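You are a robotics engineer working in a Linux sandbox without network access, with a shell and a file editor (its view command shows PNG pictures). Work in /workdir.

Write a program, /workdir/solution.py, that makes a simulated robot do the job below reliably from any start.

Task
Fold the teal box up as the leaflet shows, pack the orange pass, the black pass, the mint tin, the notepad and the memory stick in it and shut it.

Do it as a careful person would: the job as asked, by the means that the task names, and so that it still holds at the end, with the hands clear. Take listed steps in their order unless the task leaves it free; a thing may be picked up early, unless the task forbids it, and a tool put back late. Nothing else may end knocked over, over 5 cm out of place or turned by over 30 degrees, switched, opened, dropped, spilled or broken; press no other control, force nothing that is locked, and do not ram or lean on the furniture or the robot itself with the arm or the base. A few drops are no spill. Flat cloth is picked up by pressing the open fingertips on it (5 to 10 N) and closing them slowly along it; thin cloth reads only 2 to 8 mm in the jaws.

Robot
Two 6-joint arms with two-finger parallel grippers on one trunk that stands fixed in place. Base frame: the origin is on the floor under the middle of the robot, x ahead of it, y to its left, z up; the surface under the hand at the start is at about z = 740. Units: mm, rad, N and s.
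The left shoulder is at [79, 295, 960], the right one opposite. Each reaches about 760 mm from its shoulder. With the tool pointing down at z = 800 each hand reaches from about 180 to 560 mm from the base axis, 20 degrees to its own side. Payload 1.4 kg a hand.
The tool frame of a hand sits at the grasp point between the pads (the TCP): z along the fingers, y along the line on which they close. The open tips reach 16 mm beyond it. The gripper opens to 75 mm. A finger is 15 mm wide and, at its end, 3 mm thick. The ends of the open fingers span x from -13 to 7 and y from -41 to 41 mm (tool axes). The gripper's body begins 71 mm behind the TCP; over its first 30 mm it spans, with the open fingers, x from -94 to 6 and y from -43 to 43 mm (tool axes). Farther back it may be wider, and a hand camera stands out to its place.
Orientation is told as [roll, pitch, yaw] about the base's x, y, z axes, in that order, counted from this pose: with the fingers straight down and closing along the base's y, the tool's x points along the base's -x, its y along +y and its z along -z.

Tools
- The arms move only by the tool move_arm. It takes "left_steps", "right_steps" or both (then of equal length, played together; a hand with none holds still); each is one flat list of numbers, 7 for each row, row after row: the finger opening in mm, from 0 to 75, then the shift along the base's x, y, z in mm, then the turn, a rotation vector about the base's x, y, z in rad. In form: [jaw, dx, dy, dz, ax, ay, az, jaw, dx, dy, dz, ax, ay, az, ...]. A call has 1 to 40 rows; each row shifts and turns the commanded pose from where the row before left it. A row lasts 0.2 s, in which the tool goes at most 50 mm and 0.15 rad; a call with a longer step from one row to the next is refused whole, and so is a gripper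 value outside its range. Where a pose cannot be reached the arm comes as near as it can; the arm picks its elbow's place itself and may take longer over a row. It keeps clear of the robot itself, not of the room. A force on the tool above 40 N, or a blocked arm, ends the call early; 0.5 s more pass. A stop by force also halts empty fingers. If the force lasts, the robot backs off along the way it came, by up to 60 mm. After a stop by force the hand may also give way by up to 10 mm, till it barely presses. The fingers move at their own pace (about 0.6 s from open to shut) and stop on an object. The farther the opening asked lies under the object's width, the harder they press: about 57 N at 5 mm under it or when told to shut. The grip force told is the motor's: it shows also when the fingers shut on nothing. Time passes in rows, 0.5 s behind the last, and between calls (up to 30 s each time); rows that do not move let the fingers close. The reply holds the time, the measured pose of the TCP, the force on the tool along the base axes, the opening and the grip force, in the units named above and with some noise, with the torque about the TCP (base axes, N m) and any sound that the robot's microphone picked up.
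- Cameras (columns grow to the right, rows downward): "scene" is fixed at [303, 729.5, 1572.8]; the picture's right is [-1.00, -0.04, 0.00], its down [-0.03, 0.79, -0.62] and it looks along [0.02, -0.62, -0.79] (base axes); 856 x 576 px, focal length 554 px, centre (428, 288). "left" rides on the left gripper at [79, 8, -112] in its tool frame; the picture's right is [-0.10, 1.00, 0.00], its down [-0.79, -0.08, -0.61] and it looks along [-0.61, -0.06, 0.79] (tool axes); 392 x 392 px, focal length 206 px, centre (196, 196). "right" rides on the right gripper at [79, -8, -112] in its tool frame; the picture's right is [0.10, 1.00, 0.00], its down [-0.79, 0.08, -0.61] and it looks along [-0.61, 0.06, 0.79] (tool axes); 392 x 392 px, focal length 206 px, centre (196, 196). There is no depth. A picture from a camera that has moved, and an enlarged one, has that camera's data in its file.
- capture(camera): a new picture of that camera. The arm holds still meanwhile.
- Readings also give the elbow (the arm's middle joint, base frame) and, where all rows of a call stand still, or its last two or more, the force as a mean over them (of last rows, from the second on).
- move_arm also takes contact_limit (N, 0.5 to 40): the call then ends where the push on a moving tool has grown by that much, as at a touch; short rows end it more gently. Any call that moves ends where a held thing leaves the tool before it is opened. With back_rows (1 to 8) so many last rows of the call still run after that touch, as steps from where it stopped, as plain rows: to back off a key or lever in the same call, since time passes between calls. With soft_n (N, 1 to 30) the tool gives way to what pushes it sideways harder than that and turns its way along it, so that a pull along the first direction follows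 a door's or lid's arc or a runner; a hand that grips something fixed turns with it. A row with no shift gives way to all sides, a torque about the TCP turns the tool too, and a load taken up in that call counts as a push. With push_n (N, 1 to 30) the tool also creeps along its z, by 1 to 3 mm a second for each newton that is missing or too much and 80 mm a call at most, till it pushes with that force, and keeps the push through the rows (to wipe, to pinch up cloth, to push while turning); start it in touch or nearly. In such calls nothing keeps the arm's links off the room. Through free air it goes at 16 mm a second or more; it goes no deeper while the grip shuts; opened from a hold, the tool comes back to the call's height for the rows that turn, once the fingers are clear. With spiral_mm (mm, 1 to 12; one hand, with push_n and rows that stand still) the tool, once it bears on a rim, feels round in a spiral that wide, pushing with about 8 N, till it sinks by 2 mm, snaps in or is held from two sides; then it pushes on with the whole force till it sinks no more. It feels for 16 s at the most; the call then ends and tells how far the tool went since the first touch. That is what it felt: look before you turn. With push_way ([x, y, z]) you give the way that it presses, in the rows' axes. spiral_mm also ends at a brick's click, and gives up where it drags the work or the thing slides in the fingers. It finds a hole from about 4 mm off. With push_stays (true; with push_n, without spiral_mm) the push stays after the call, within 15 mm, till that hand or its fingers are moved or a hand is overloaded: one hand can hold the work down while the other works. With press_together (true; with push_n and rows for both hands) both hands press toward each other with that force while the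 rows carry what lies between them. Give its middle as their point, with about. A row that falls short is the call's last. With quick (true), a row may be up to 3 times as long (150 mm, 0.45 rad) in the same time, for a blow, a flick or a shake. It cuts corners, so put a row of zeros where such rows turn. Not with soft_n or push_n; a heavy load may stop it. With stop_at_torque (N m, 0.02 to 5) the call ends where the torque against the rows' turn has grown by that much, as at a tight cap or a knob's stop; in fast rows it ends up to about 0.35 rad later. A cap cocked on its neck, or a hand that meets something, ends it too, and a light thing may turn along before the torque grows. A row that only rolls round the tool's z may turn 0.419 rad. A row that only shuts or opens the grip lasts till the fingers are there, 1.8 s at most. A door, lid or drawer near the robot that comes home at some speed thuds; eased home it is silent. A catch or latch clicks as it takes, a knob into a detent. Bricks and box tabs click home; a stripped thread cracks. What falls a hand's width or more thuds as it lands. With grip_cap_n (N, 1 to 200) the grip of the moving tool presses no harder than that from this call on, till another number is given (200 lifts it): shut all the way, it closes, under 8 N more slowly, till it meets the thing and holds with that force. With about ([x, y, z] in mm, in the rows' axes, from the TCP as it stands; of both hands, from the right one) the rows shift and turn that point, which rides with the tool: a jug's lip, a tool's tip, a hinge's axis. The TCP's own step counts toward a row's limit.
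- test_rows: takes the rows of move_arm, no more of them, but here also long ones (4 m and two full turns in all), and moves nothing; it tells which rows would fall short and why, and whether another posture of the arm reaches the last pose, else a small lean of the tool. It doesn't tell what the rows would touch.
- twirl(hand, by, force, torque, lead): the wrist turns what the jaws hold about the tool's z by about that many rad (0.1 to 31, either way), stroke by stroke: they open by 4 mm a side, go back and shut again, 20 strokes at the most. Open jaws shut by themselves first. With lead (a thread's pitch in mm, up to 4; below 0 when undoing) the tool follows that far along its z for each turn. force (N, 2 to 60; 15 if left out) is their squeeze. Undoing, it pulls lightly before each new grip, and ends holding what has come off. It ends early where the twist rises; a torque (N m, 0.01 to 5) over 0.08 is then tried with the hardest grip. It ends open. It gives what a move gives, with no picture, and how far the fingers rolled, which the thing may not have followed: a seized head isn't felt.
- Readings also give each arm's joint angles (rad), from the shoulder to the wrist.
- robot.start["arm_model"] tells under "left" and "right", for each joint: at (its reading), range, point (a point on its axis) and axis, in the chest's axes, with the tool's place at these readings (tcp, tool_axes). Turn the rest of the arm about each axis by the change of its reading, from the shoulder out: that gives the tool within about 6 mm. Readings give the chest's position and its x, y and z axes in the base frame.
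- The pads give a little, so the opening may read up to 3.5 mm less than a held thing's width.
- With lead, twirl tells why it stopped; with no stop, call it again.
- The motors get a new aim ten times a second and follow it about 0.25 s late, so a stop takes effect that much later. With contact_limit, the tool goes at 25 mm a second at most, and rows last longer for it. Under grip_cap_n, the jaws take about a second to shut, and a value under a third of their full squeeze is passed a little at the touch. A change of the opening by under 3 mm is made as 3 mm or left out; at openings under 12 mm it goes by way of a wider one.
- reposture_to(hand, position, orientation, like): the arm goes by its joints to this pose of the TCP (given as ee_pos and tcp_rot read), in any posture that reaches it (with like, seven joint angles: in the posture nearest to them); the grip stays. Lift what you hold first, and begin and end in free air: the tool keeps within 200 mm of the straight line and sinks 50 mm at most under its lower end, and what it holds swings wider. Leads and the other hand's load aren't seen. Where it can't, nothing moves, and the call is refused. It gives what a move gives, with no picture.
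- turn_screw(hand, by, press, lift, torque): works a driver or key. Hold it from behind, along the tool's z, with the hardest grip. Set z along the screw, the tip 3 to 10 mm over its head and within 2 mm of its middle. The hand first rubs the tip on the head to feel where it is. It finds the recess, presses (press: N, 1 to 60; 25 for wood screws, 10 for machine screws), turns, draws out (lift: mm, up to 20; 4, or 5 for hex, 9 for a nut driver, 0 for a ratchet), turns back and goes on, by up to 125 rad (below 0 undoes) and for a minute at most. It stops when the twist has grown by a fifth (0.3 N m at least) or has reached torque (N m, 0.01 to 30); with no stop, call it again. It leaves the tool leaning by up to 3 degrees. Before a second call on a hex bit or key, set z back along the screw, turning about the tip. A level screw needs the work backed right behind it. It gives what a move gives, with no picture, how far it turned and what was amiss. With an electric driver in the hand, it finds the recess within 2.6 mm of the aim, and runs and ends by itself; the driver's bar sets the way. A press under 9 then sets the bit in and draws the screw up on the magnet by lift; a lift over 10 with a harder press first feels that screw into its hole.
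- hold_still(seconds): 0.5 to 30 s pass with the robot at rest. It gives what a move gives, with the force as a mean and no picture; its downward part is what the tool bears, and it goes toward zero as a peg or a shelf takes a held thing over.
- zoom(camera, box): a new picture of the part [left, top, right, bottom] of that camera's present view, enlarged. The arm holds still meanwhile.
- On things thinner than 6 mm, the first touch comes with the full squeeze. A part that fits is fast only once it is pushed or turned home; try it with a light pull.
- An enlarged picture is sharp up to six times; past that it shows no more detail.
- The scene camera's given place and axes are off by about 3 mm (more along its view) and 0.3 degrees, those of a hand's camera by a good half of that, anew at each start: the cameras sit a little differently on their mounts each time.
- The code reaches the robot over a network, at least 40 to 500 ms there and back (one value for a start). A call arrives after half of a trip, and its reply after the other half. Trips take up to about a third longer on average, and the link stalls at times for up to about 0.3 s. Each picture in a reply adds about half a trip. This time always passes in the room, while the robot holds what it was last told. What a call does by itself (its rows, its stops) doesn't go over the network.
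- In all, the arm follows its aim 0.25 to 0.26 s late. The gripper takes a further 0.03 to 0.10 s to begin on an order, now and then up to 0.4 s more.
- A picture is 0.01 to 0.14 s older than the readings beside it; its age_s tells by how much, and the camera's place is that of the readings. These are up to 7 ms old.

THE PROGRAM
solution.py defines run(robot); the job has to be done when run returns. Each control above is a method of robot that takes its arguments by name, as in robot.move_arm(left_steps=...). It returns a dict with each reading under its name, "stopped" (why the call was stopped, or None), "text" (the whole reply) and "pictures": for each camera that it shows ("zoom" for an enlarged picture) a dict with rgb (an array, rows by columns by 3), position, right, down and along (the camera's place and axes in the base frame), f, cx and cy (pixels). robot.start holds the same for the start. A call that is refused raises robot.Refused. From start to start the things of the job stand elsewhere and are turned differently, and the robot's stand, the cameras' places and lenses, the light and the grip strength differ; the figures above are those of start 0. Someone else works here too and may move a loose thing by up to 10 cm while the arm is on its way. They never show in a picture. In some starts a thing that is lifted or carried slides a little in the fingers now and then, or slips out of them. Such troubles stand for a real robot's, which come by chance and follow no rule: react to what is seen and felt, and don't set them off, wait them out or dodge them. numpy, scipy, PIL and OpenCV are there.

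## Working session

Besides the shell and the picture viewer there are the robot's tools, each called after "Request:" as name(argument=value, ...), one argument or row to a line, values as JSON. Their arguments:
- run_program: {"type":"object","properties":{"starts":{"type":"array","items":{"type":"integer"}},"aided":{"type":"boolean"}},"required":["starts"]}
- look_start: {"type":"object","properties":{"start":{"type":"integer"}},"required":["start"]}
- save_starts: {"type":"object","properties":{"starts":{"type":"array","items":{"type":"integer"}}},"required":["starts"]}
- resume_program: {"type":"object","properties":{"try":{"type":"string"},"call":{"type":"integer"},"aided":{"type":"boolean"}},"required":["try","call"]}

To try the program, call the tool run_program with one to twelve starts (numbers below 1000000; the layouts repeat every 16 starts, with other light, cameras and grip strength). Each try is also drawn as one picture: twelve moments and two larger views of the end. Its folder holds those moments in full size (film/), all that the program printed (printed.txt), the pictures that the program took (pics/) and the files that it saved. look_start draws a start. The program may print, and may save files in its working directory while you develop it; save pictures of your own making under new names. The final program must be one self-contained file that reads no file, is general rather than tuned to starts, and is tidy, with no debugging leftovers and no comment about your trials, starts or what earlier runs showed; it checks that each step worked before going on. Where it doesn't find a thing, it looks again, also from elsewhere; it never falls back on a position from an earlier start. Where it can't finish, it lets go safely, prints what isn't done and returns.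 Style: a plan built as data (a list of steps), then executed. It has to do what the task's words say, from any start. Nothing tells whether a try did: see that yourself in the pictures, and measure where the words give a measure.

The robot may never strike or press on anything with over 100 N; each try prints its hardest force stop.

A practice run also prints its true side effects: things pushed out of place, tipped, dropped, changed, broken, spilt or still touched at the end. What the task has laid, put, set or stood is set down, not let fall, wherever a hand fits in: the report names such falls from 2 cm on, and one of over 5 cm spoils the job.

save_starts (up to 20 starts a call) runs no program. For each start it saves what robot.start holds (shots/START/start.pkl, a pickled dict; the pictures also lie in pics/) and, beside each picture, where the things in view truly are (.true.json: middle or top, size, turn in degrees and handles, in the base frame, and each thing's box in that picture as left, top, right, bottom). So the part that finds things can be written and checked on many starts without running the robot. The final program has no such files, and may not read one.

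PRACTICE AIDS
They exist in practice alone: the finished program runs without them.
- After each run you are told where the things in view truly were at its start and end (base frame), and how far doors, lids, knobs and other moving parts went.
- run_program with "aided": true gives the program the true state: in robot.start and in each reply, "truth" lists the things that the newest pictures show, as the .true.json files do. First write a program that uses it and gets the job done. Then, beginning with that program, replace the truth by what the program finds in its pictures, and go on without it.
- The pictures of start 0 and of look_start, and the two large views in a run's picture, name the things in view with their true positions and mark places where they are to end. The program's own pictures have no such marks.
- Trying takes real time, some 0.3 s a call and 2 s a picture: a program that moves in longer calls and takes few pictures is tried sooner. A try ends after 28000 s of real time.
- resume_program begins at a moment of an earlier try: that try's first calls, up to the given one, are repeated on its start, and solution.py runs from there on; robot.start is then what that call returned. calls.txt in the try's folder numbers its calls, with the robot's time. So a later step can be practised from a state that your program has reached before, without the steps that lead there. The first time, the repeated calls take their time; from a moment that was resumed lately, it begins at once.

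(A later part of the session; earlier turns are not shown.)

View /tmp/all0.png

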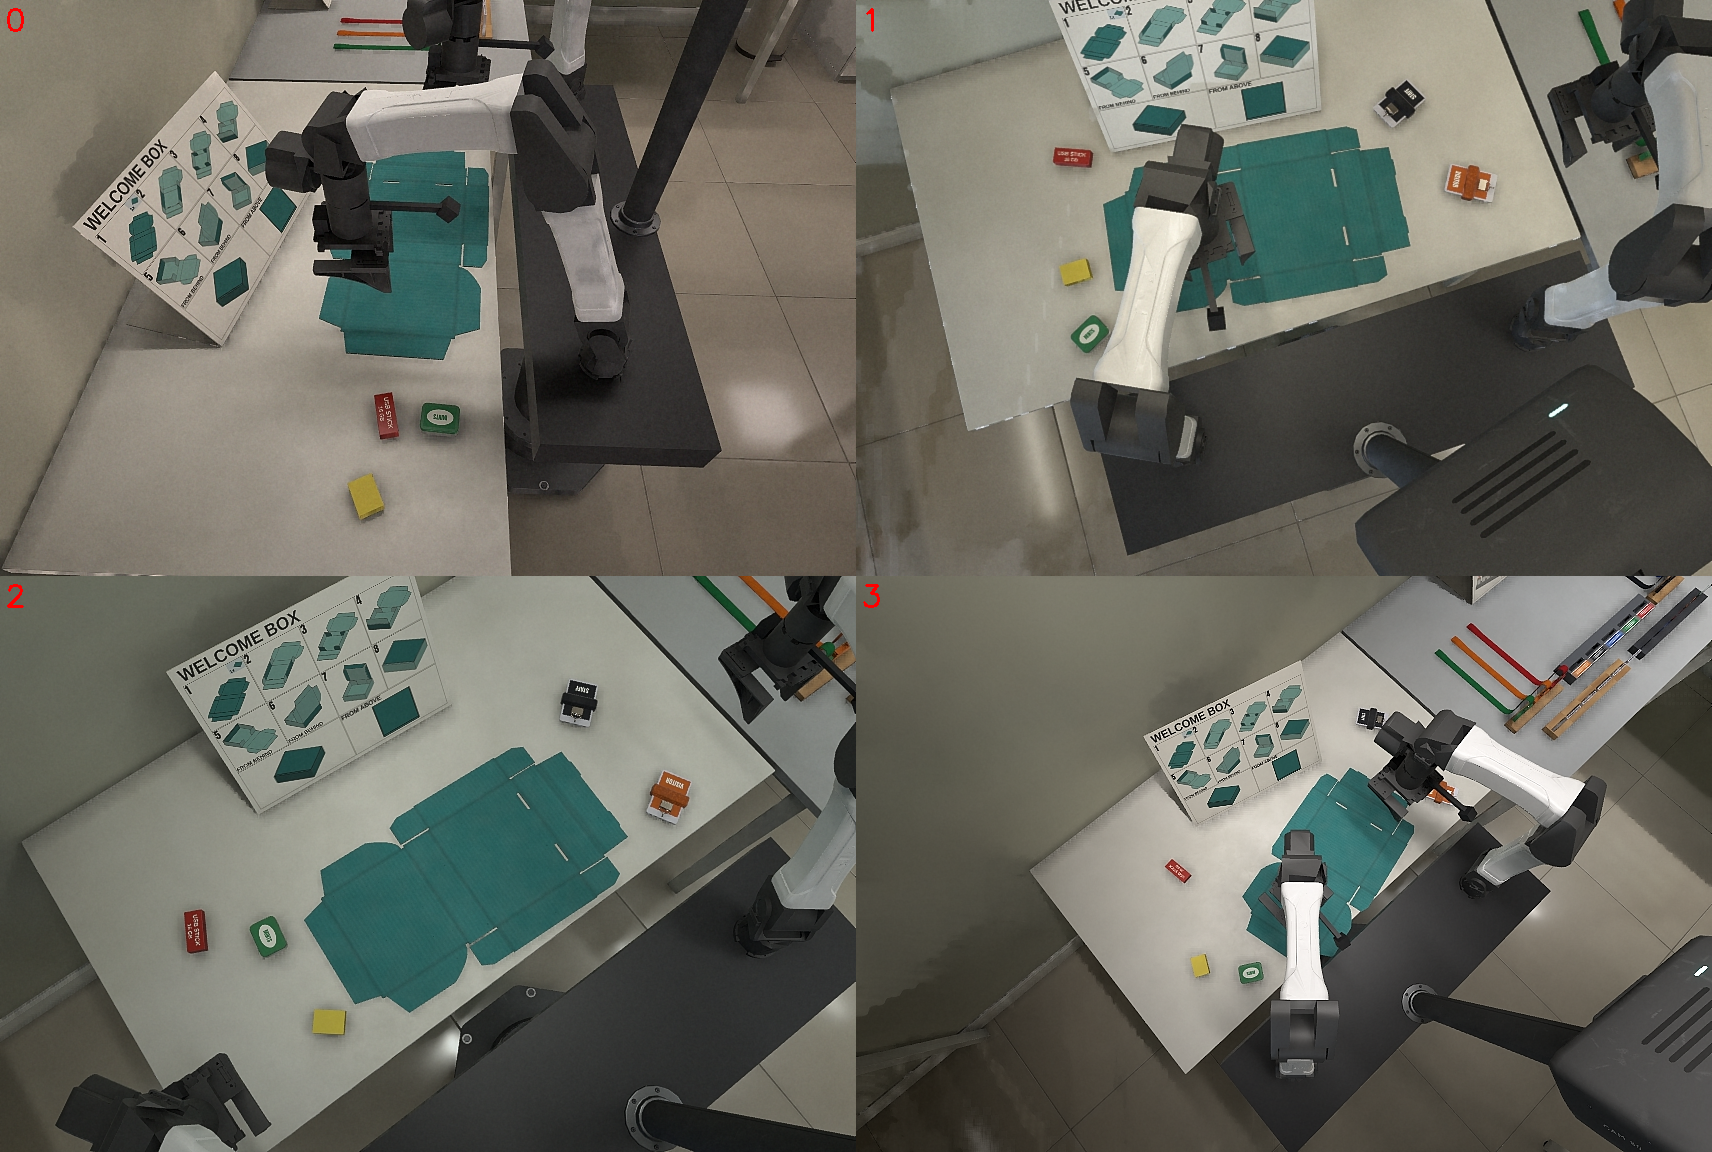

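View /tmp/all1.png

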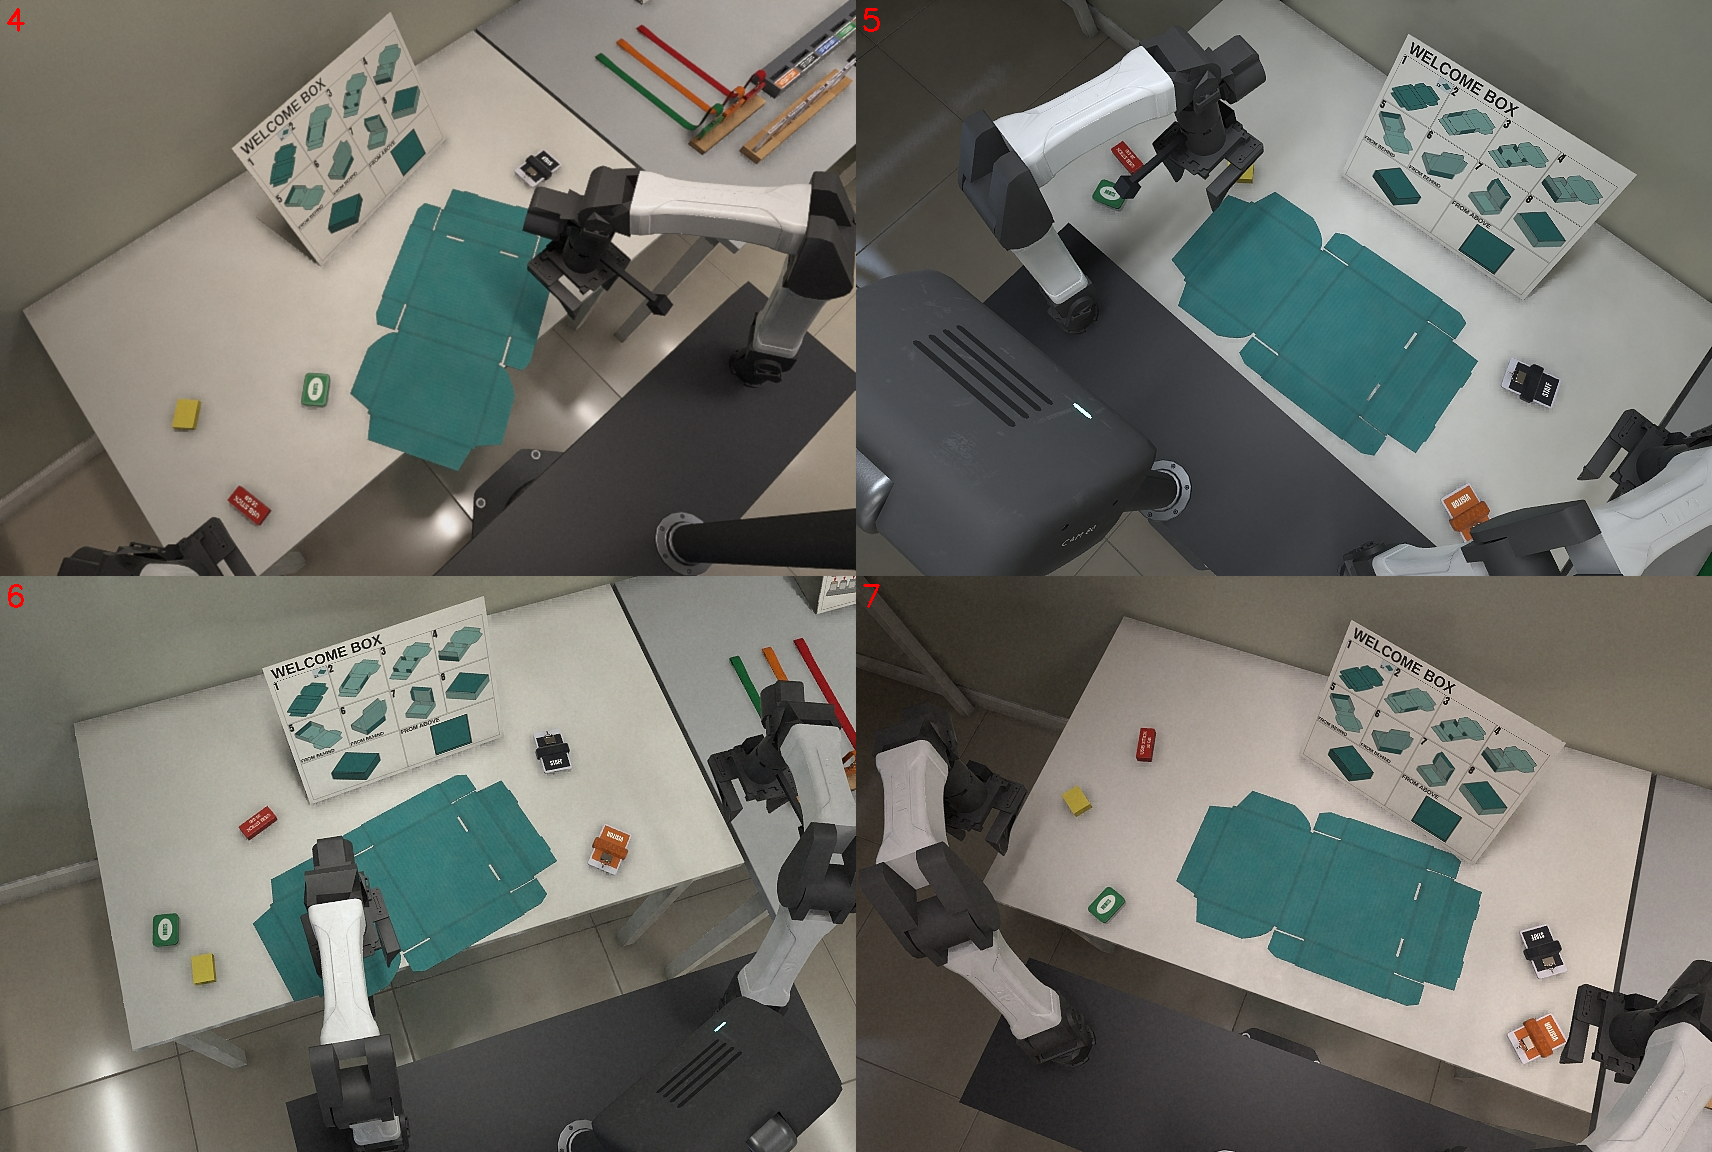

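View /tmp/all2.png

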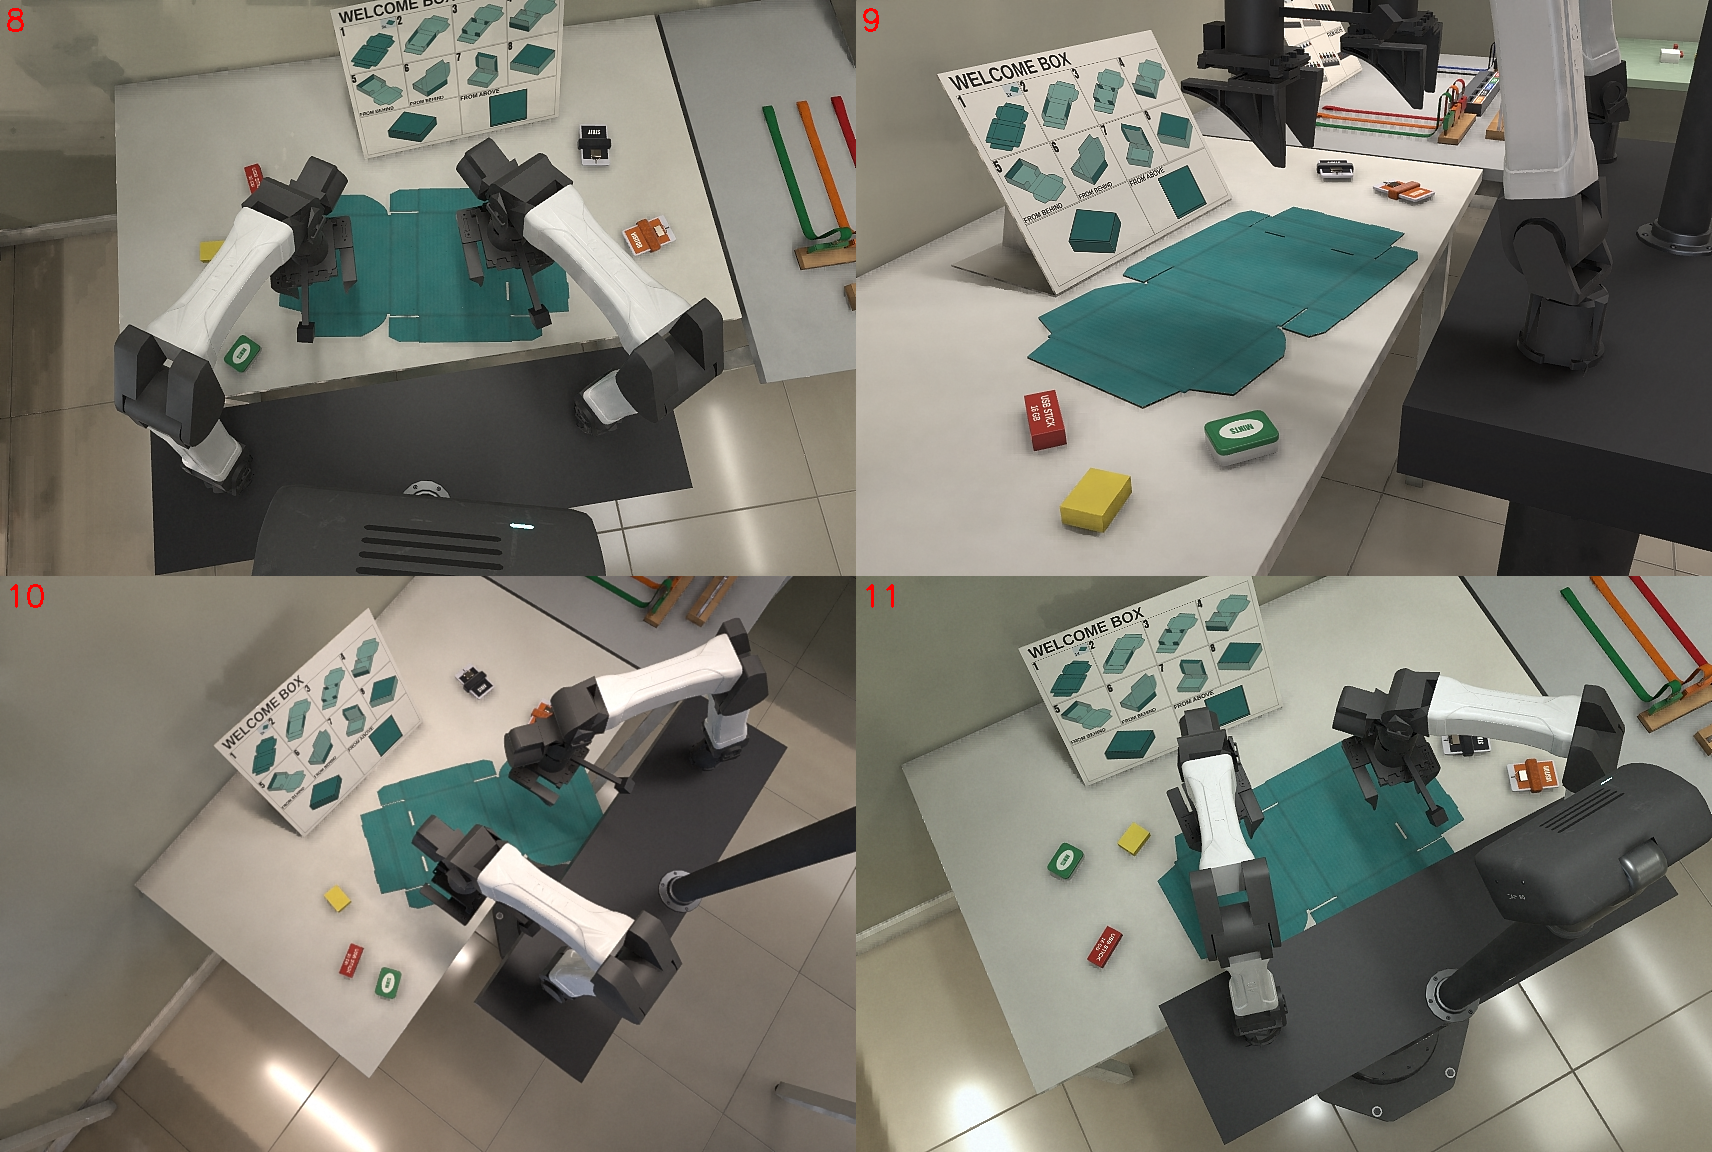

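View /tmp/all3.png

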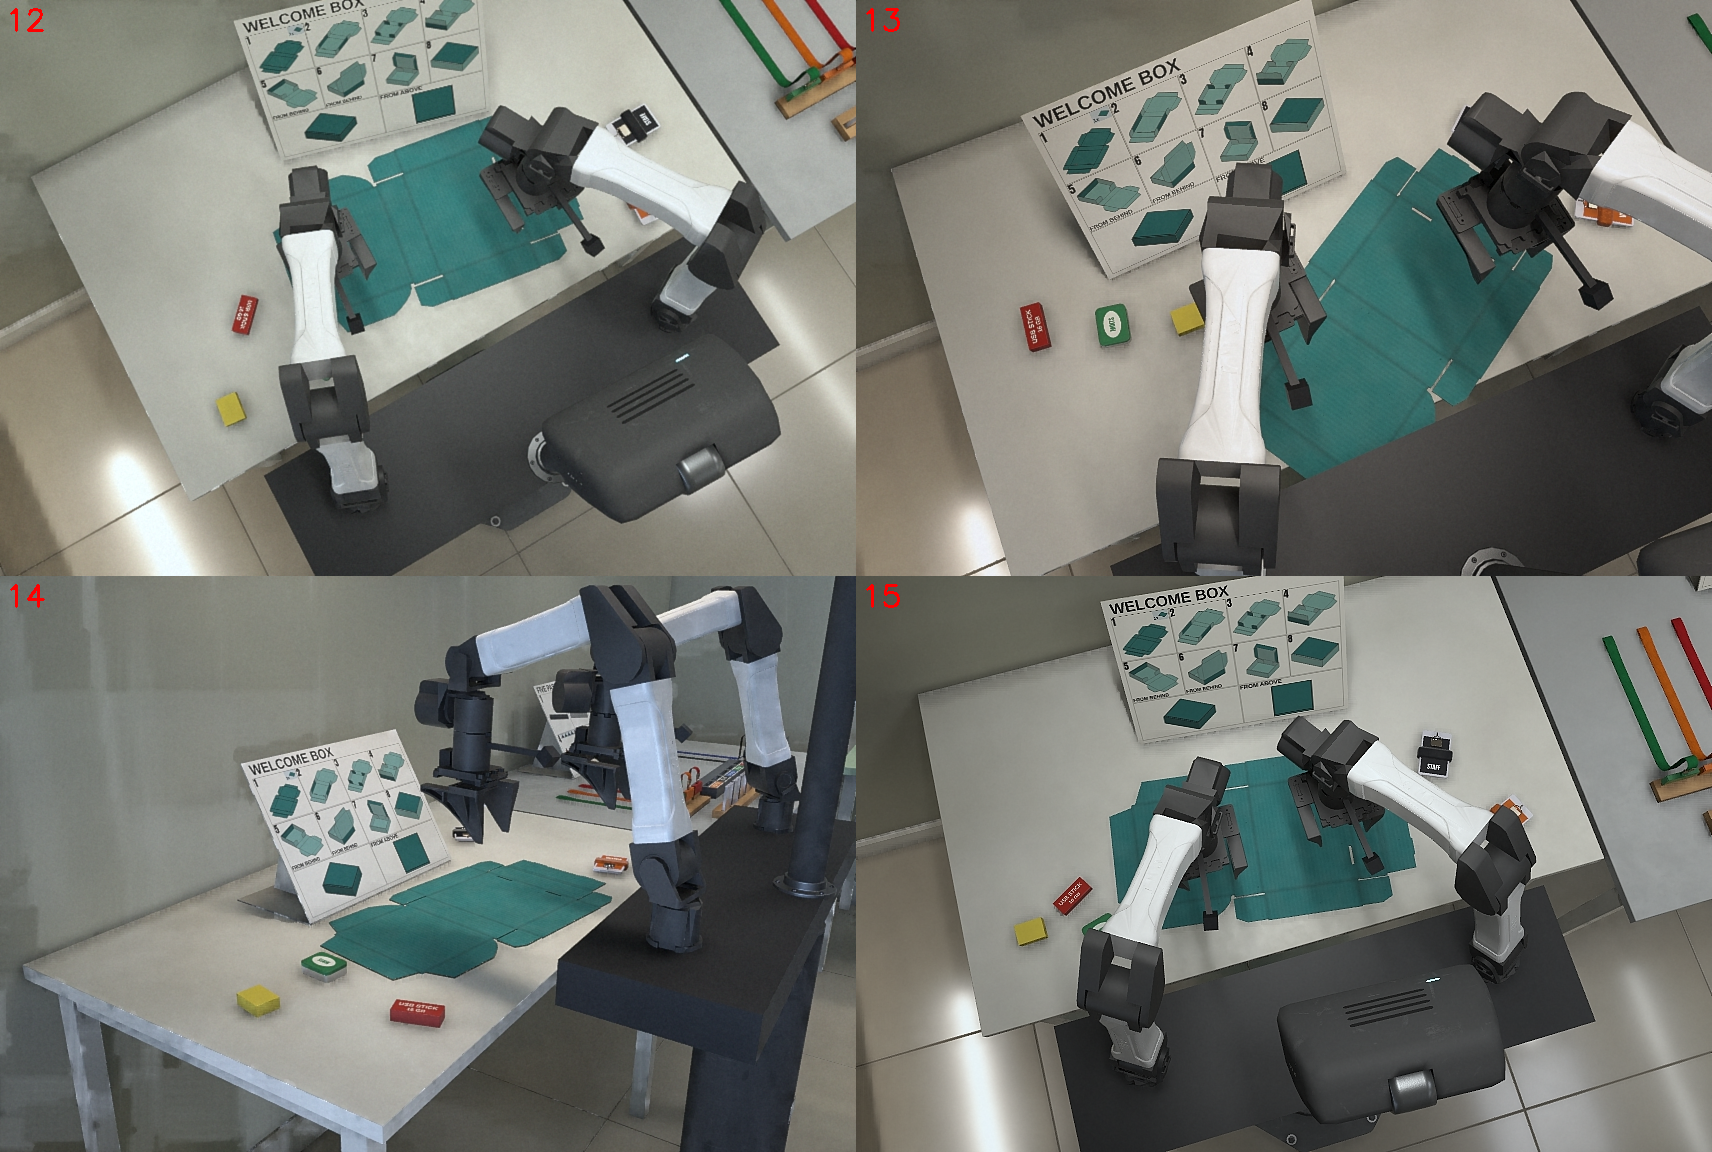

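```bash
cd /workdir; cat > solution.py <<'E'
import numpy as np, json
from PIL import Image
def run(robot):
    print([a for a in dir(robot) if not a.startswith('_')])
    print(json.dumps(robot.start.get('truth')))
    for i,b in enumerate([[165,20,315,120],[300,0,450,100],[200,110,350,210],[320,40,470,140],[230,170,380,270],[340,100,490,200],[290,230,480,450],[380,160,640,400],[540,90,620,160],[630,185,710,255]]):
        r=robot.zoom(camera='scene',box=b)
        print(r['text'][:300], r['pictures']['zoom']['rgb'].shape)
    r=robot.capture(camera='scene')
    print(json.dumps(r.get('truth')))
    print(r['text'])
E
```

```text
(no output)
```

Request:
run_program(
  starts=[2],
  aided=true,
)

```text
start 2: the program ran to its end; ended at 3 s after 11 calls; force stops 0; side effects: none; picture: runs/002_start2/film.png
truly, at the start (base frame, mm): teal box middle [419.0, -103.0, 741.0], turned -3.0 degrees; orange pass middle [321.0, -409.0, 748.0], turned 29.0 degrees; teal box inside top [419.0, -102.0, 743.0], turned -3.0 degrees; black pass middle [567.0, -400.0, 748.0], turned 39.0 degrees; mint tin middle [531.0, 318.0, 749.0], turned 171.0 degrees; notepad middle [352.0, 313.0, 749.0], turned 52.0 degrees; memory stick middle [613.0, 414.0, 749.0], turned 155.0 degrees; green lanyard head middle [350.0, -789.0, 795.0], turned -90.0 degrees; teal box inner wall middle [410.0, -281.0, 741.0], turned to -0.0 degrees (shut 90.0, open 0.0); teal box wall top middle [411.0, -251.0, 741.0], turned to -0.0 degrees (shut 90.0, open 0.0); teal box left front ear middle [280.0, -214.0, 741.0], turned to -0.0 degrees (shut 90.0, open 0.0); teal box front wall middle [413.0, -222.0, 741.0], turned to -0.0 degrees (shut 90.0, open 0.0); teal box lid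 flap middle [436.0, 236.0, 741.0], turned to 0.0 degrees (shut 90.0, open 0.0); long lanyard rest middle [341.0, -865.0, 765.0], turned -90.0 degrees; teal box left lid wing middle [308.0, 137.0, 741.0], turned to 0.0 degrees (shut 90.0, open 0.0); teal box right front ear middle [545.0, -228.0, 741.0], turned to -0.0 degrees (shut 90.0, open 0.0)
truly, at the end (base frame, mm): teal box middle [419.0, -103.0, 741.0], turned -3.0 degrees; orange pass middle [321.0, -409.0, 748.0], turned 29.0 degrees; teal box inside top [419.0, -102.0, 743.0], turned -3.0 degrees; black pass middle [567.0, -400.0, 748.0], turned 39.0 degrees; mint tin middle [531.0, 318.0, 749.0], turned 171.0 degrees; notepad middle [352.0, 313.0, 749.0], turned 52.0 degrees; memory stick middle [613.0, 414.0, 749.0], turned 155.0 degrees; green lanyard head middle [350.0, -789.0, 795.0], turned -90.0 degrees; teal box inner wall middle [410.0, -281.0, 741.0], turned to -0.0 degrees (shut 90.0, open 0.0); teal box wall top middle [411.0, -251.0, 741.0], turned to -0.0 degrees (shut 90.0, open 0.0); teal box left front ear middle [280.0, -214.0, 741.0], turned to -0.0 degrees (shut 90.0, open 0.0); teal box front wall middle [413.0, -222.0, 741.0], turned to -0.0 degrees (shut 90.0, open 0.0); teal box lid flap middle [436.0, 236.0, 741.0], turned to 0.0 degrees (shut 90.0, open 0.0); long lanyard rest middle [341.0, -865.0, 765.0], turned -90.0 degrees; teal box left lid wing middle [308.0, 137.0, 741.0], turned to 0.0 degrees (shut 90.0, open 0.0); teal box right front ear middle [545.0, -228.0, 741.0], turned to -0.0 degrees (shut 90.0, open 0.0)
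truly, parts that move: teal box inner wall turns from 90 (shut) to 0 (open) degrees: -0 at the start, -0 to -0 on the way, -0 at the end; teal box wall top turns from 90 (shut) to 0 (open) degrees: -0 at the start, -0 to -0 on the way, -0 at the end; teal box left front ear turns from 90 (shut) to 0 (open) degrees: -0 at the start, -0 to -0 on the way, -0 at the end; teal box front wall turns from 90 (shut) to 0 (open) degrees: -0 at the start, -0 to -0 on the way, -0 at the end; teal box lid flap turns from 90 (shut) to 0 (open) degrees: 0 at the start, 0 to 0 on the way, 0 at the end; teal box left lid wing turns from 90 (shut) to 0 (open) degrees: 0 at the start, 0 to 0 on the way, 0 at the end; teal box right front ear turns from 90 (shut) to 0 (open) degrees: -0 at the start, -0 to -0 on the way, -0 at the end
0, 94.0, 17.0], "yaw": 29.0, "tilt": 0, "foot_top_z": [740.0, 757.0]}, {"name": "teal box inside", "top": [419.0, -102.0, 743.0], "size": [186.0, 146.0], "yaw": -3.0}, {"name": "black pass", "centre": [567.0, -400.0, 748.0], "size": [68.0, 94.0, 17.0], "yaw": 39.0, "tilt": 0, "foot_top_z": [740.0, 757.0]}, {"name": "mint tin", "centre": [531.0, 318.0, 749.0], "size": [61.0, 47.0, 19.0], "yaw": 171.0, "tilt": 0, "foot_top_z": [740.0, 759.0]}, {"name": "notepad", "centre": [352.0, 313.0, 749.0], "size": [51.0, 38.0, 18.0], "yaw": 52.0, "tilt": 0, "foot_top_z": [740.0, 758.0]}, {"name": "memory stick", "centre": [613.0, 414.0, 749.0], "size": [70.0, 30.0, 18.0], "yaw": 155.0, "tilt": 0, "foot_top_z": [740.0, 758.0]}, {"name": "green lanyard head", "centre": [350.0, -789.0, 795.0], "size": [64.0, 11.0, 52.0], "yaw": -90.0, "tilt": 0, "foot_top_z": [769.0, 821.0]}, {"name": "teal box inner wall", "centre": [410.0, -281.0, 741.0], "handles": [[409.0, -299.0, 741.0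]], "moves": "turns", "axis": [-1.0, 0.05, 0.0], "pivot": [411.0, -255.0, 741.0], "now": -0.0, "shut_open": [90.0, 0.0]}, {"name": "teal box wall top", "centre": [411.0, -251.0, 741.0], "moves": "turns", "axis": [-1.0, 0.05, 0.0], "pivot": [411.0, -248.0, 741.0], "now": -0.0, "shut_open": [90.0, 0.0]}, {"name": "teal box left front ear", "centre": [280.0, -214.0, 741.0], "handles": [[289.0, -237.0, 741.0]], "moves": "turns", "axis": [-1.0, 0.05, 0.0], "pivot": [281.0, -185.0, 741.0], "now": -0.0, "shut_open": [90.0, 0.0]}, {"name": "teal box front wall", "centre": [413.0, -222.0, 741.0], "moves": "turns", "axis": [-1.0, 0.05, 0.0], "pivot": [414.0, -195.0, 741.0], "now": -0.0, "shut_open": [90.0, 0.0]}, {"name": "teal box lid flap", "centre": [436.0, 236.0, 741.0], "handles": [[437.0, 251.0, 741.0]], "moves": "turns", "axis": [1.0, -0.05, 0.0], "pivot": [435.0, 214.0, 741.0], "now": 0.0, "shut_open": [90.0, 0.0]}, {"name": "long lanyard rest", "centre": [341.0, -865.0, 765.0], "size": [228.0, 42.0, 50.0], "yaw": -90.0, "tilt": 0, "foot_top_z": [740.0, 790.0]}, {"name": "teal box left lid wing", "centre": [308.0, 137.0, 741.0], "handles": [[293.0, 150.0, 741.0]], "moves": "turns", "axis": [0.05, 1.0, 0.0], "pivot": [329.0, 133.0, 741.0], "now": 0.0, "shut_open": [90.0, 0.0]}, {"name": "teal box right front ear", "centre": [545.0, -228.0, 741.0], "handles": [[540.0, -250.0, 741.0]], "moves": "turns", "axis": [-1.0, 0.05, 0.0], "pivot": [548.0, -198.0, 741.0], "now": -0.0, "shut_open": [90.0, 0.0]}]
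taken
```

```bash
cd /workdir; ls -R runs/002_start2; cat runs/002_start2/calls.txt; cut -c1-400 runs/002_start2/printed.txt; cat runs/002_start2/pics/001*.json
```

```text
runs/002_start2:
calls.txt
film
film.png
pics
printed.txt
solution.py

runs/002_start2/film:
00_0s.png
01_0s.png
02_0s.png
03_3s.png
04_3s.png
05_3s.png
06_3s.png
07_3s.png
08_3s.png
09_3s.png
10_3s.png
11_3s.png

runs/002_start2/pics:
000_left.json
000_left.png
000_right.json
000_right.png
000_scene.json
000_scene.png
001_zoom.json
001_zoom.png
002_zoom.json
002_zoom.png
003_zoom.json
003_zoom.png
004_zoom.json
004_zoom.png
005_zoom.json
005_zoom.png
006_zoom.json
006_zoom.png
007_zoom.json
007_zoom.png
008_zoom.json
008_zoom.png
009_zoom.json
009_zoom.png
010_zoom.json
010_zoom.png
011_scene.json
011_scene.png
1 0.1 s zoom
2 0.4 s zoom
3 0.6 s zoom
4 0.8 s zoom
5 1.1 s zoom
6 1.4 s zoom
7 1.6 s zoom
8 1.9 s zoom
9 2.1 s zoom
10 2.4 s zoom
11 2.7 s capture
['Refused', 'start']
[{"name": "teal box", "centre": [419.0, -103.0, 741.0], "size": [213.0, 183.0, 3.0], "yaw": -3.0, "tilt": 0, "foot_top_z": [740.0, 743.0]}, {"name": "orange pass", "centre": [321.0, -409.0, 748.0], "size": [68.0, 94.0, 17.0], "yaw": 29.0, "tilt": 0, "foot_top_z": [740.0, 757.0]}, {"name": "teal box inside", "top": [419.0, -102.0, 743.0], "size": [186.0, 146.0], "yaw": -3.0}, {"name": "black pass",
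5.71 times; it has an f, cx and cy of its own (576, 856, 3)
5.71 times; it has an f, cx and cy of its own (576, 856, 3)
5.71 times; it has an f, cx and cy of its own (576, 856, 3)
5.71 times; it has an f, cx and cy of its own (576, 856, 3)
5.71 times; it has an f, cx and cy of its own (576, 856, 3)
5.71 times; it has an f, cx and cy of its own (576, 856, 3)
2.62 times; it has an f, cx and cy of its own (576, 856, 3)
2.40 times; it has an f, cx and cy of its own (576, 856, 3)
8.23 times; it has an f, cx and cy of its own (576, 856, 3)
8.23 times; it has an f, cx and cy of its own (576, 856, 3)
[{"name": "teal box", "centre": [419.0, -103.0, 741.0], "size": [213.0, 183.0, 3.0], "yaw": -3.0, "tilt": 0, "foot_top_z": [740.0, 743.0]}, {"name": "orange pass", "centre": [321.0, -409.0, 748.0], "size": [68.0, 94.0, 17.0], "yaw": 29.0, "tilt": 0, "foot_top_z": [740.0, 757.0]}, {"name": "teal box inside", "top": [419.0, -102.0, 743.0], "size": [186.0, 146.0], "yaw": -3.0}, {"name": "black pass",
taken
{"position": [212.4, 211.2, 1845.5], "right": [-0.5856, -0.8106, 0.0], "down": [-0.7786, 0.5624, -0.2785], "along": [0.2258, -0.1631, -0.9604], "f": 3694.6, "cx": 1500.9, "cy": 1532.1, "age_s": 0.12}
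```

```bash
cd /workdir/runs/002_start2/pics; python3 -c "
from PIL import Image
import numpy as np
a=[np.array(Image.open(f'{i:03d}_zoom.png').convert('RGB')) for i in range(1,11)]
Image.fromarray(np.vstack([np.hstack(a[0:2]),np.hstack([a[2],a[3]])])).save('/tmp/a.png')
Image.fromarray(np.vstack([np.hstack(a[6:8]),np.hstack([a[8],a[9]])])).save('/tmp/b.png')
"
```

```text
(no output)
```

View /tmp/a.png

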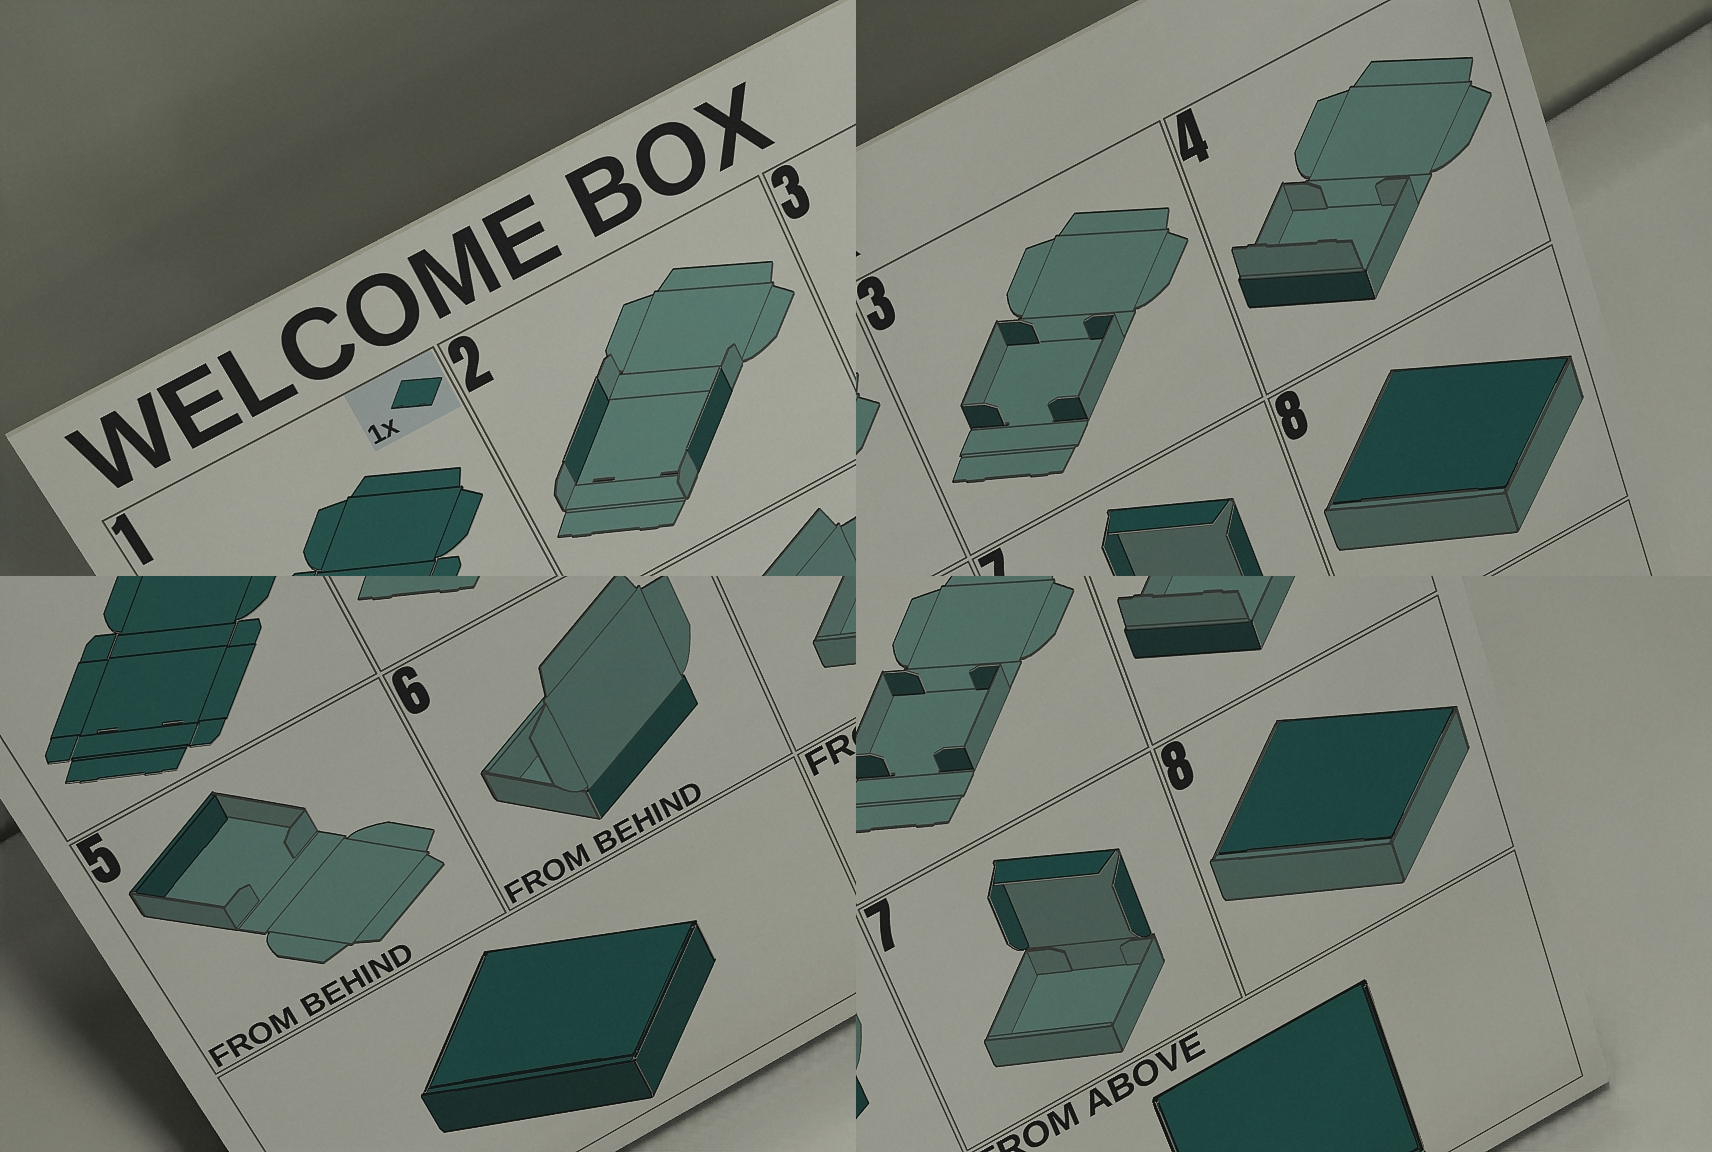

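View /tmp/b.png

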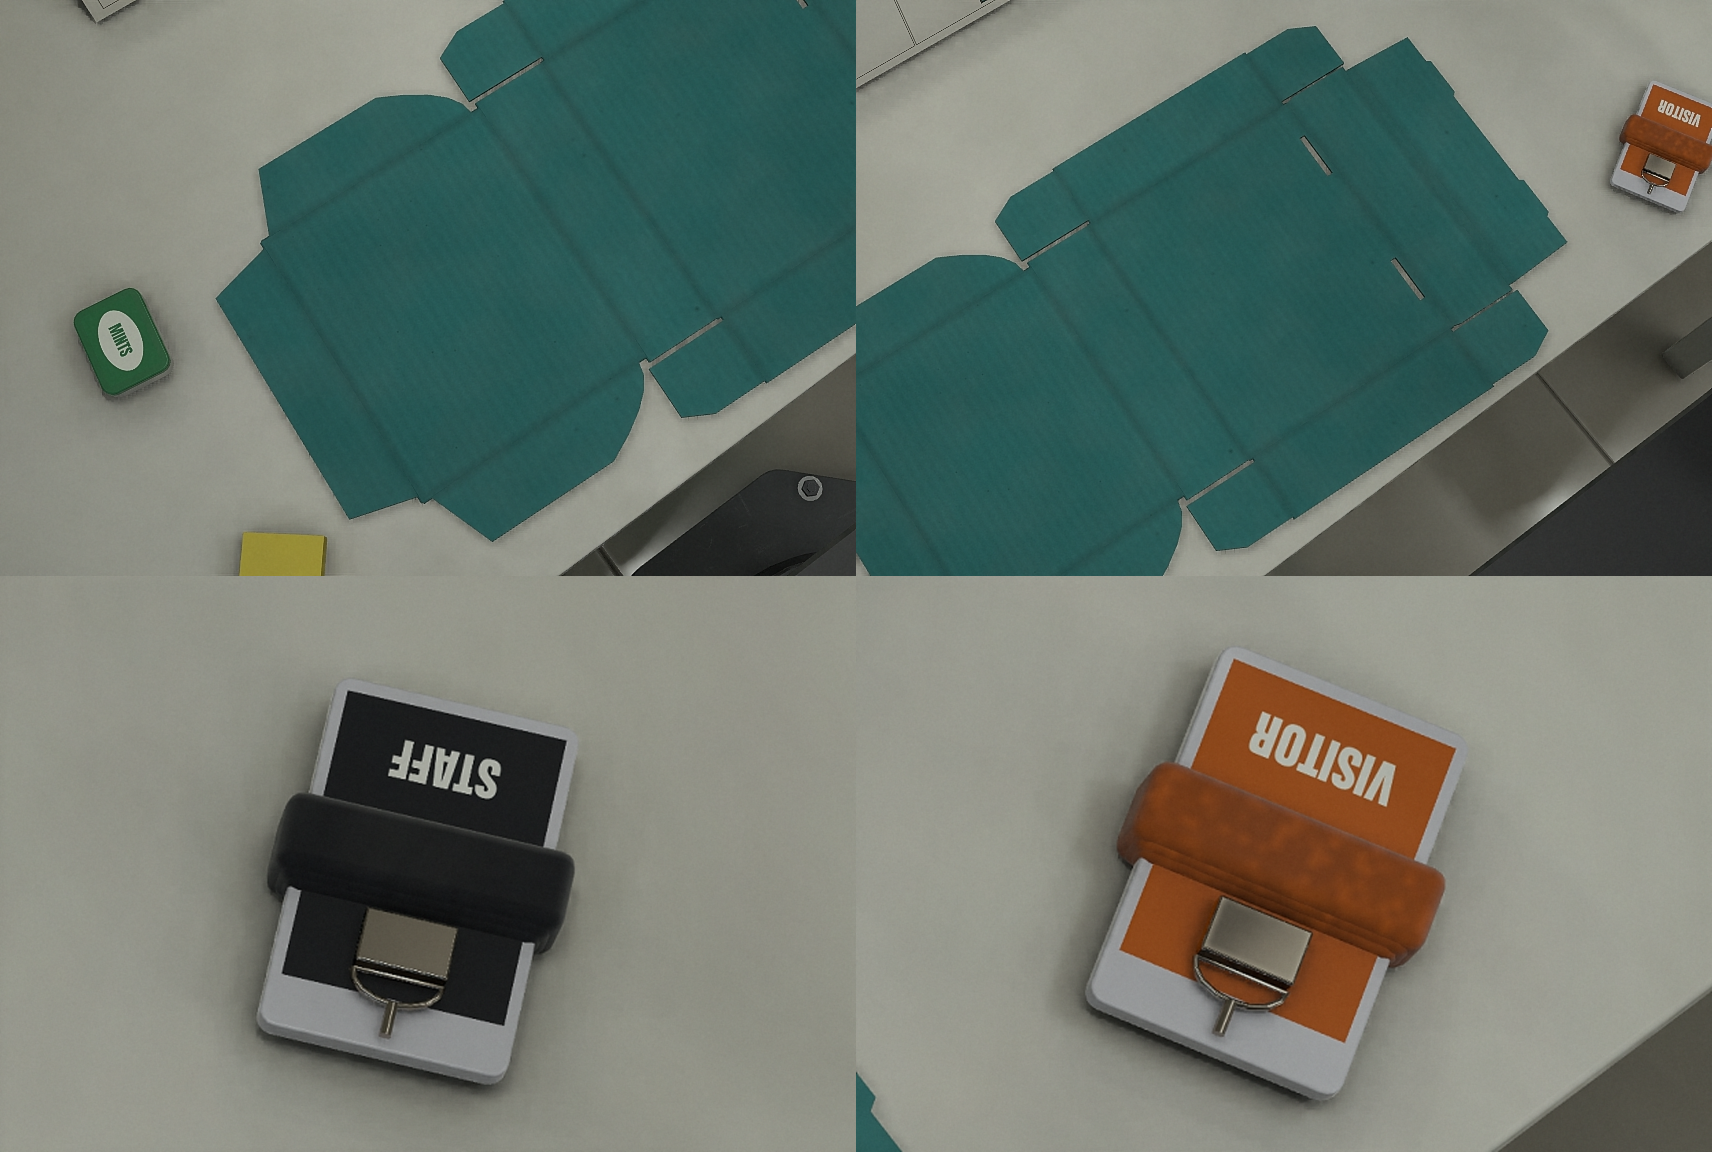

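```bash
cd /workdir; cat > /tmp/g.py <<'E'
import pickle, numpy as np, cv2, json, collections
from PIL import Image
acc=collections.defaultdict(lambda: collections.defaultdict(list))
for s in range(16):
    T={}
    for c in ['scene','left','right']:
        for t in json.load(open(f'shots/{s}/pics/000_{c}.true.json'))['things']: T[t['name']]=t
    b=T['teal box']; c=np.array(b['centre'])
    # refine yaw by fitting later
    ys=[]
    if 'teal box lid flap' in T and 'teal box inner wall' in T:
        d=np.array(T['teal box lid flap']['pivot'])-T['teal box inner wall']['pivot']; yaw=np.arctan2(d[1],d[0])-np.pi/2
    elif 'teal box lid flap' in T:
        d=np.array(T['teal box lid flap']['pivot'])-c; yaw=np.arctan2(d[1],d[0])-np.pi/2
    else: continue
    R=np.array([[np.cos(yaw),np.sin(yaw),0],[-np.sin(yaw),np.cos(yaw),0],[0,0,1]])
    for n,t in T.items():
        if 'moves' in t and 'teal' in n:
            acc[n]['pivot'].append(R@(np.array(t['pivot'])-c)); acc[n]['centre'].append(R@(np.array(t['centre'])-c)); acc[n]['axis'].append(R@np.array(t['axis']))
            if 'handles' in t: acc[n]['handle'].append(R@(np.array(t['handles'][0])-c))
for n,a in acc.items():
    print(n,len(a['pivot']),{k:np.round(np.mean(v,0),1).tolist() for k,v in a.items()})
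# rectify
def load(p):
    j=json.load(open(p+'.json')); j['rgb']=np.array(Image.open(p+'.png').convert('RGB')); return j
def proj(cam,P):
    d=P-np.array(cam['position']); z=d@np.array(cam['along'])
    return cam['cx']+cam['f']*(d@np.array(cam['right']))/z, cam['cy']+cam['f']*(d@np.array(cam['down']))/z
yaw=np.arctan2(214+255,435-411)-np.pi/2; c=np.array([419,-103])
S=3
V,U=np.meshgrid(np.arange(380,-230,-1/S),np.arange(180,-180,-1/S))
P=np.stack([c[0]+U*np.cos(yaw)-V*np.sin(yaw),c[1]+U*np.sin(yaw)+V*np.cos(yaw),0*U+743],-1)
out=np.zeros(U.shape+(3,),np.uint8)
for n in ['007','008']:
    cam=load(f'runs/002_start2/pics/{n}_zoom')
    x,y=proj(cam,P); m=(x>1)&(y>1)&(x<854)&(y<574)
    im=cv2.remap(cam['rgb'],(x-.5).astype('f4'),(y-.5).astype('f4'),cv2.INTER_CUBIC)
    out[m]=im[m]
out=np.clip(out*1.5,0,255).astype('u1')
for v in range(-220,380,20):
    x=int((380-v)*S); cv2.line(out,(x,0),(x,out.shape[0]),(255,255,0) if v%100==0 else (120,120,120),1); cv2.putText(out,str(v),(x+2,14),0,.45,(255,0,0),1)
for u in range(-160,180,20):
    y=int((180-u)*S); cv2.line(out,(0,y),(out.shape[1],y),(255,255,0) if u%100==0 else (120,120,120),1); cv2.putText(out,str(u),(2,y-2),0,.45,(255,0,0),1)
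Image.fromarray(out).save('/tmp/a.png')
E
python3 /tmp/g.py
```

```text
teal box lid flap 12 {'pivot': [0.0, 317.7, 0.0], 'centre': [0.1, 339.7, 0.0], 'axis': [1.0, -0.0, 0.0], 'handle': [0.2, 354.7, 0.0]}
teal box lid 10 {'pivot': [-0.1, 144.5, 0.0], 'centre': [-0.0, 231.3, 0.0], 'axis': [1.0, -0.0, 0.0]}
teal box right lid wing 7 {'pivot': [102.0, 231.2, 0.0], 'centre': [122.9, 234.8, 0.0], 'axis': [-0.0, -1.0, 0.0], 'handle': [139.0, 246.9, 0.0]}
teal box left lid wing 10 {'pivot': [-102.0, 231.4, 0.0], 'centre': [-122.8, 234.7, 0.0], 'axis': [0.0, 1.0, 0.0], 'handle': [-139.0, 247.0, 0.0]}
teal box left side 9 {'pivot': [-106.6, 0.1, 0.0], 'centre': [-133.2, 0.1, 0.0], 'axis': [0.0, 1.0, 0.0]}
teal box left back ear 9 {'pivot': [-133.8, 88.3, 0.0], 'centre': [-133.0, 117.4, 0.0], 'axis': [1.0, -0.0, 0.0], 'handle': [-122.7, 140.3, 0.0]}
teal box back wall 10 {'pivot': [0.0, 91.7, 0.0], 'centre': [0.0, 118.4, 0.0], 'axis': [1.0, -0.0, 0.0]}
teal box left front ear 9 {'pivot': [-133.8, -88.3, 0.0], 'centre': [-133.2, -117.5, 0.0], 'axis': [-1.0, 0.0, 0.0], 'handle': [-122.6, -140.1, 0.0]}
teal box right back ear 4 {'pivot': [133.8, 88.1, 0.0], 'centre': [133.0, 117.3, 0.0], 'axis': [1.0, -0.0, 0.0], 'handle': [128.6, 140.1, 0.0]}
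teal box inner wall 4 {'pivot': [0.1, -151.7, 0.0], 'centre': [0.2, -178.0, 0.0], 'axis': [-1.0, 0.0, 0.0], 'handle': [0.1, -196.1, 0.0]}
teal box wall top 6 {'pivot': [-0.2, -145.0, 0.0], 'centre': [-0.4, -148.2, 0.0], 'axis': [-1.0, 0.0, 0.0]}
teal box front wall 8 {'pivot': [-0.1, -91.6, 0.0], 'centre': [0.0, -118.5, 0.0], 'axis': [-1.0, 0.0, 0.0]}
teal box right front ear 2 {'pivot': [133.6, -88.3, 0.0], 'centre': [132.2, -118.2, 0.0], 'axis': [-1.0, 0.0, 0.0], 'handle': [128.1, -140.5, 0.0]}
teal box right side 1 {'pivot': [105.6, -0.2, 0.0], 'centre': [133.4, -0.4, 0.0], 'axis': [-0.0, -1.0, 0.0]}
```

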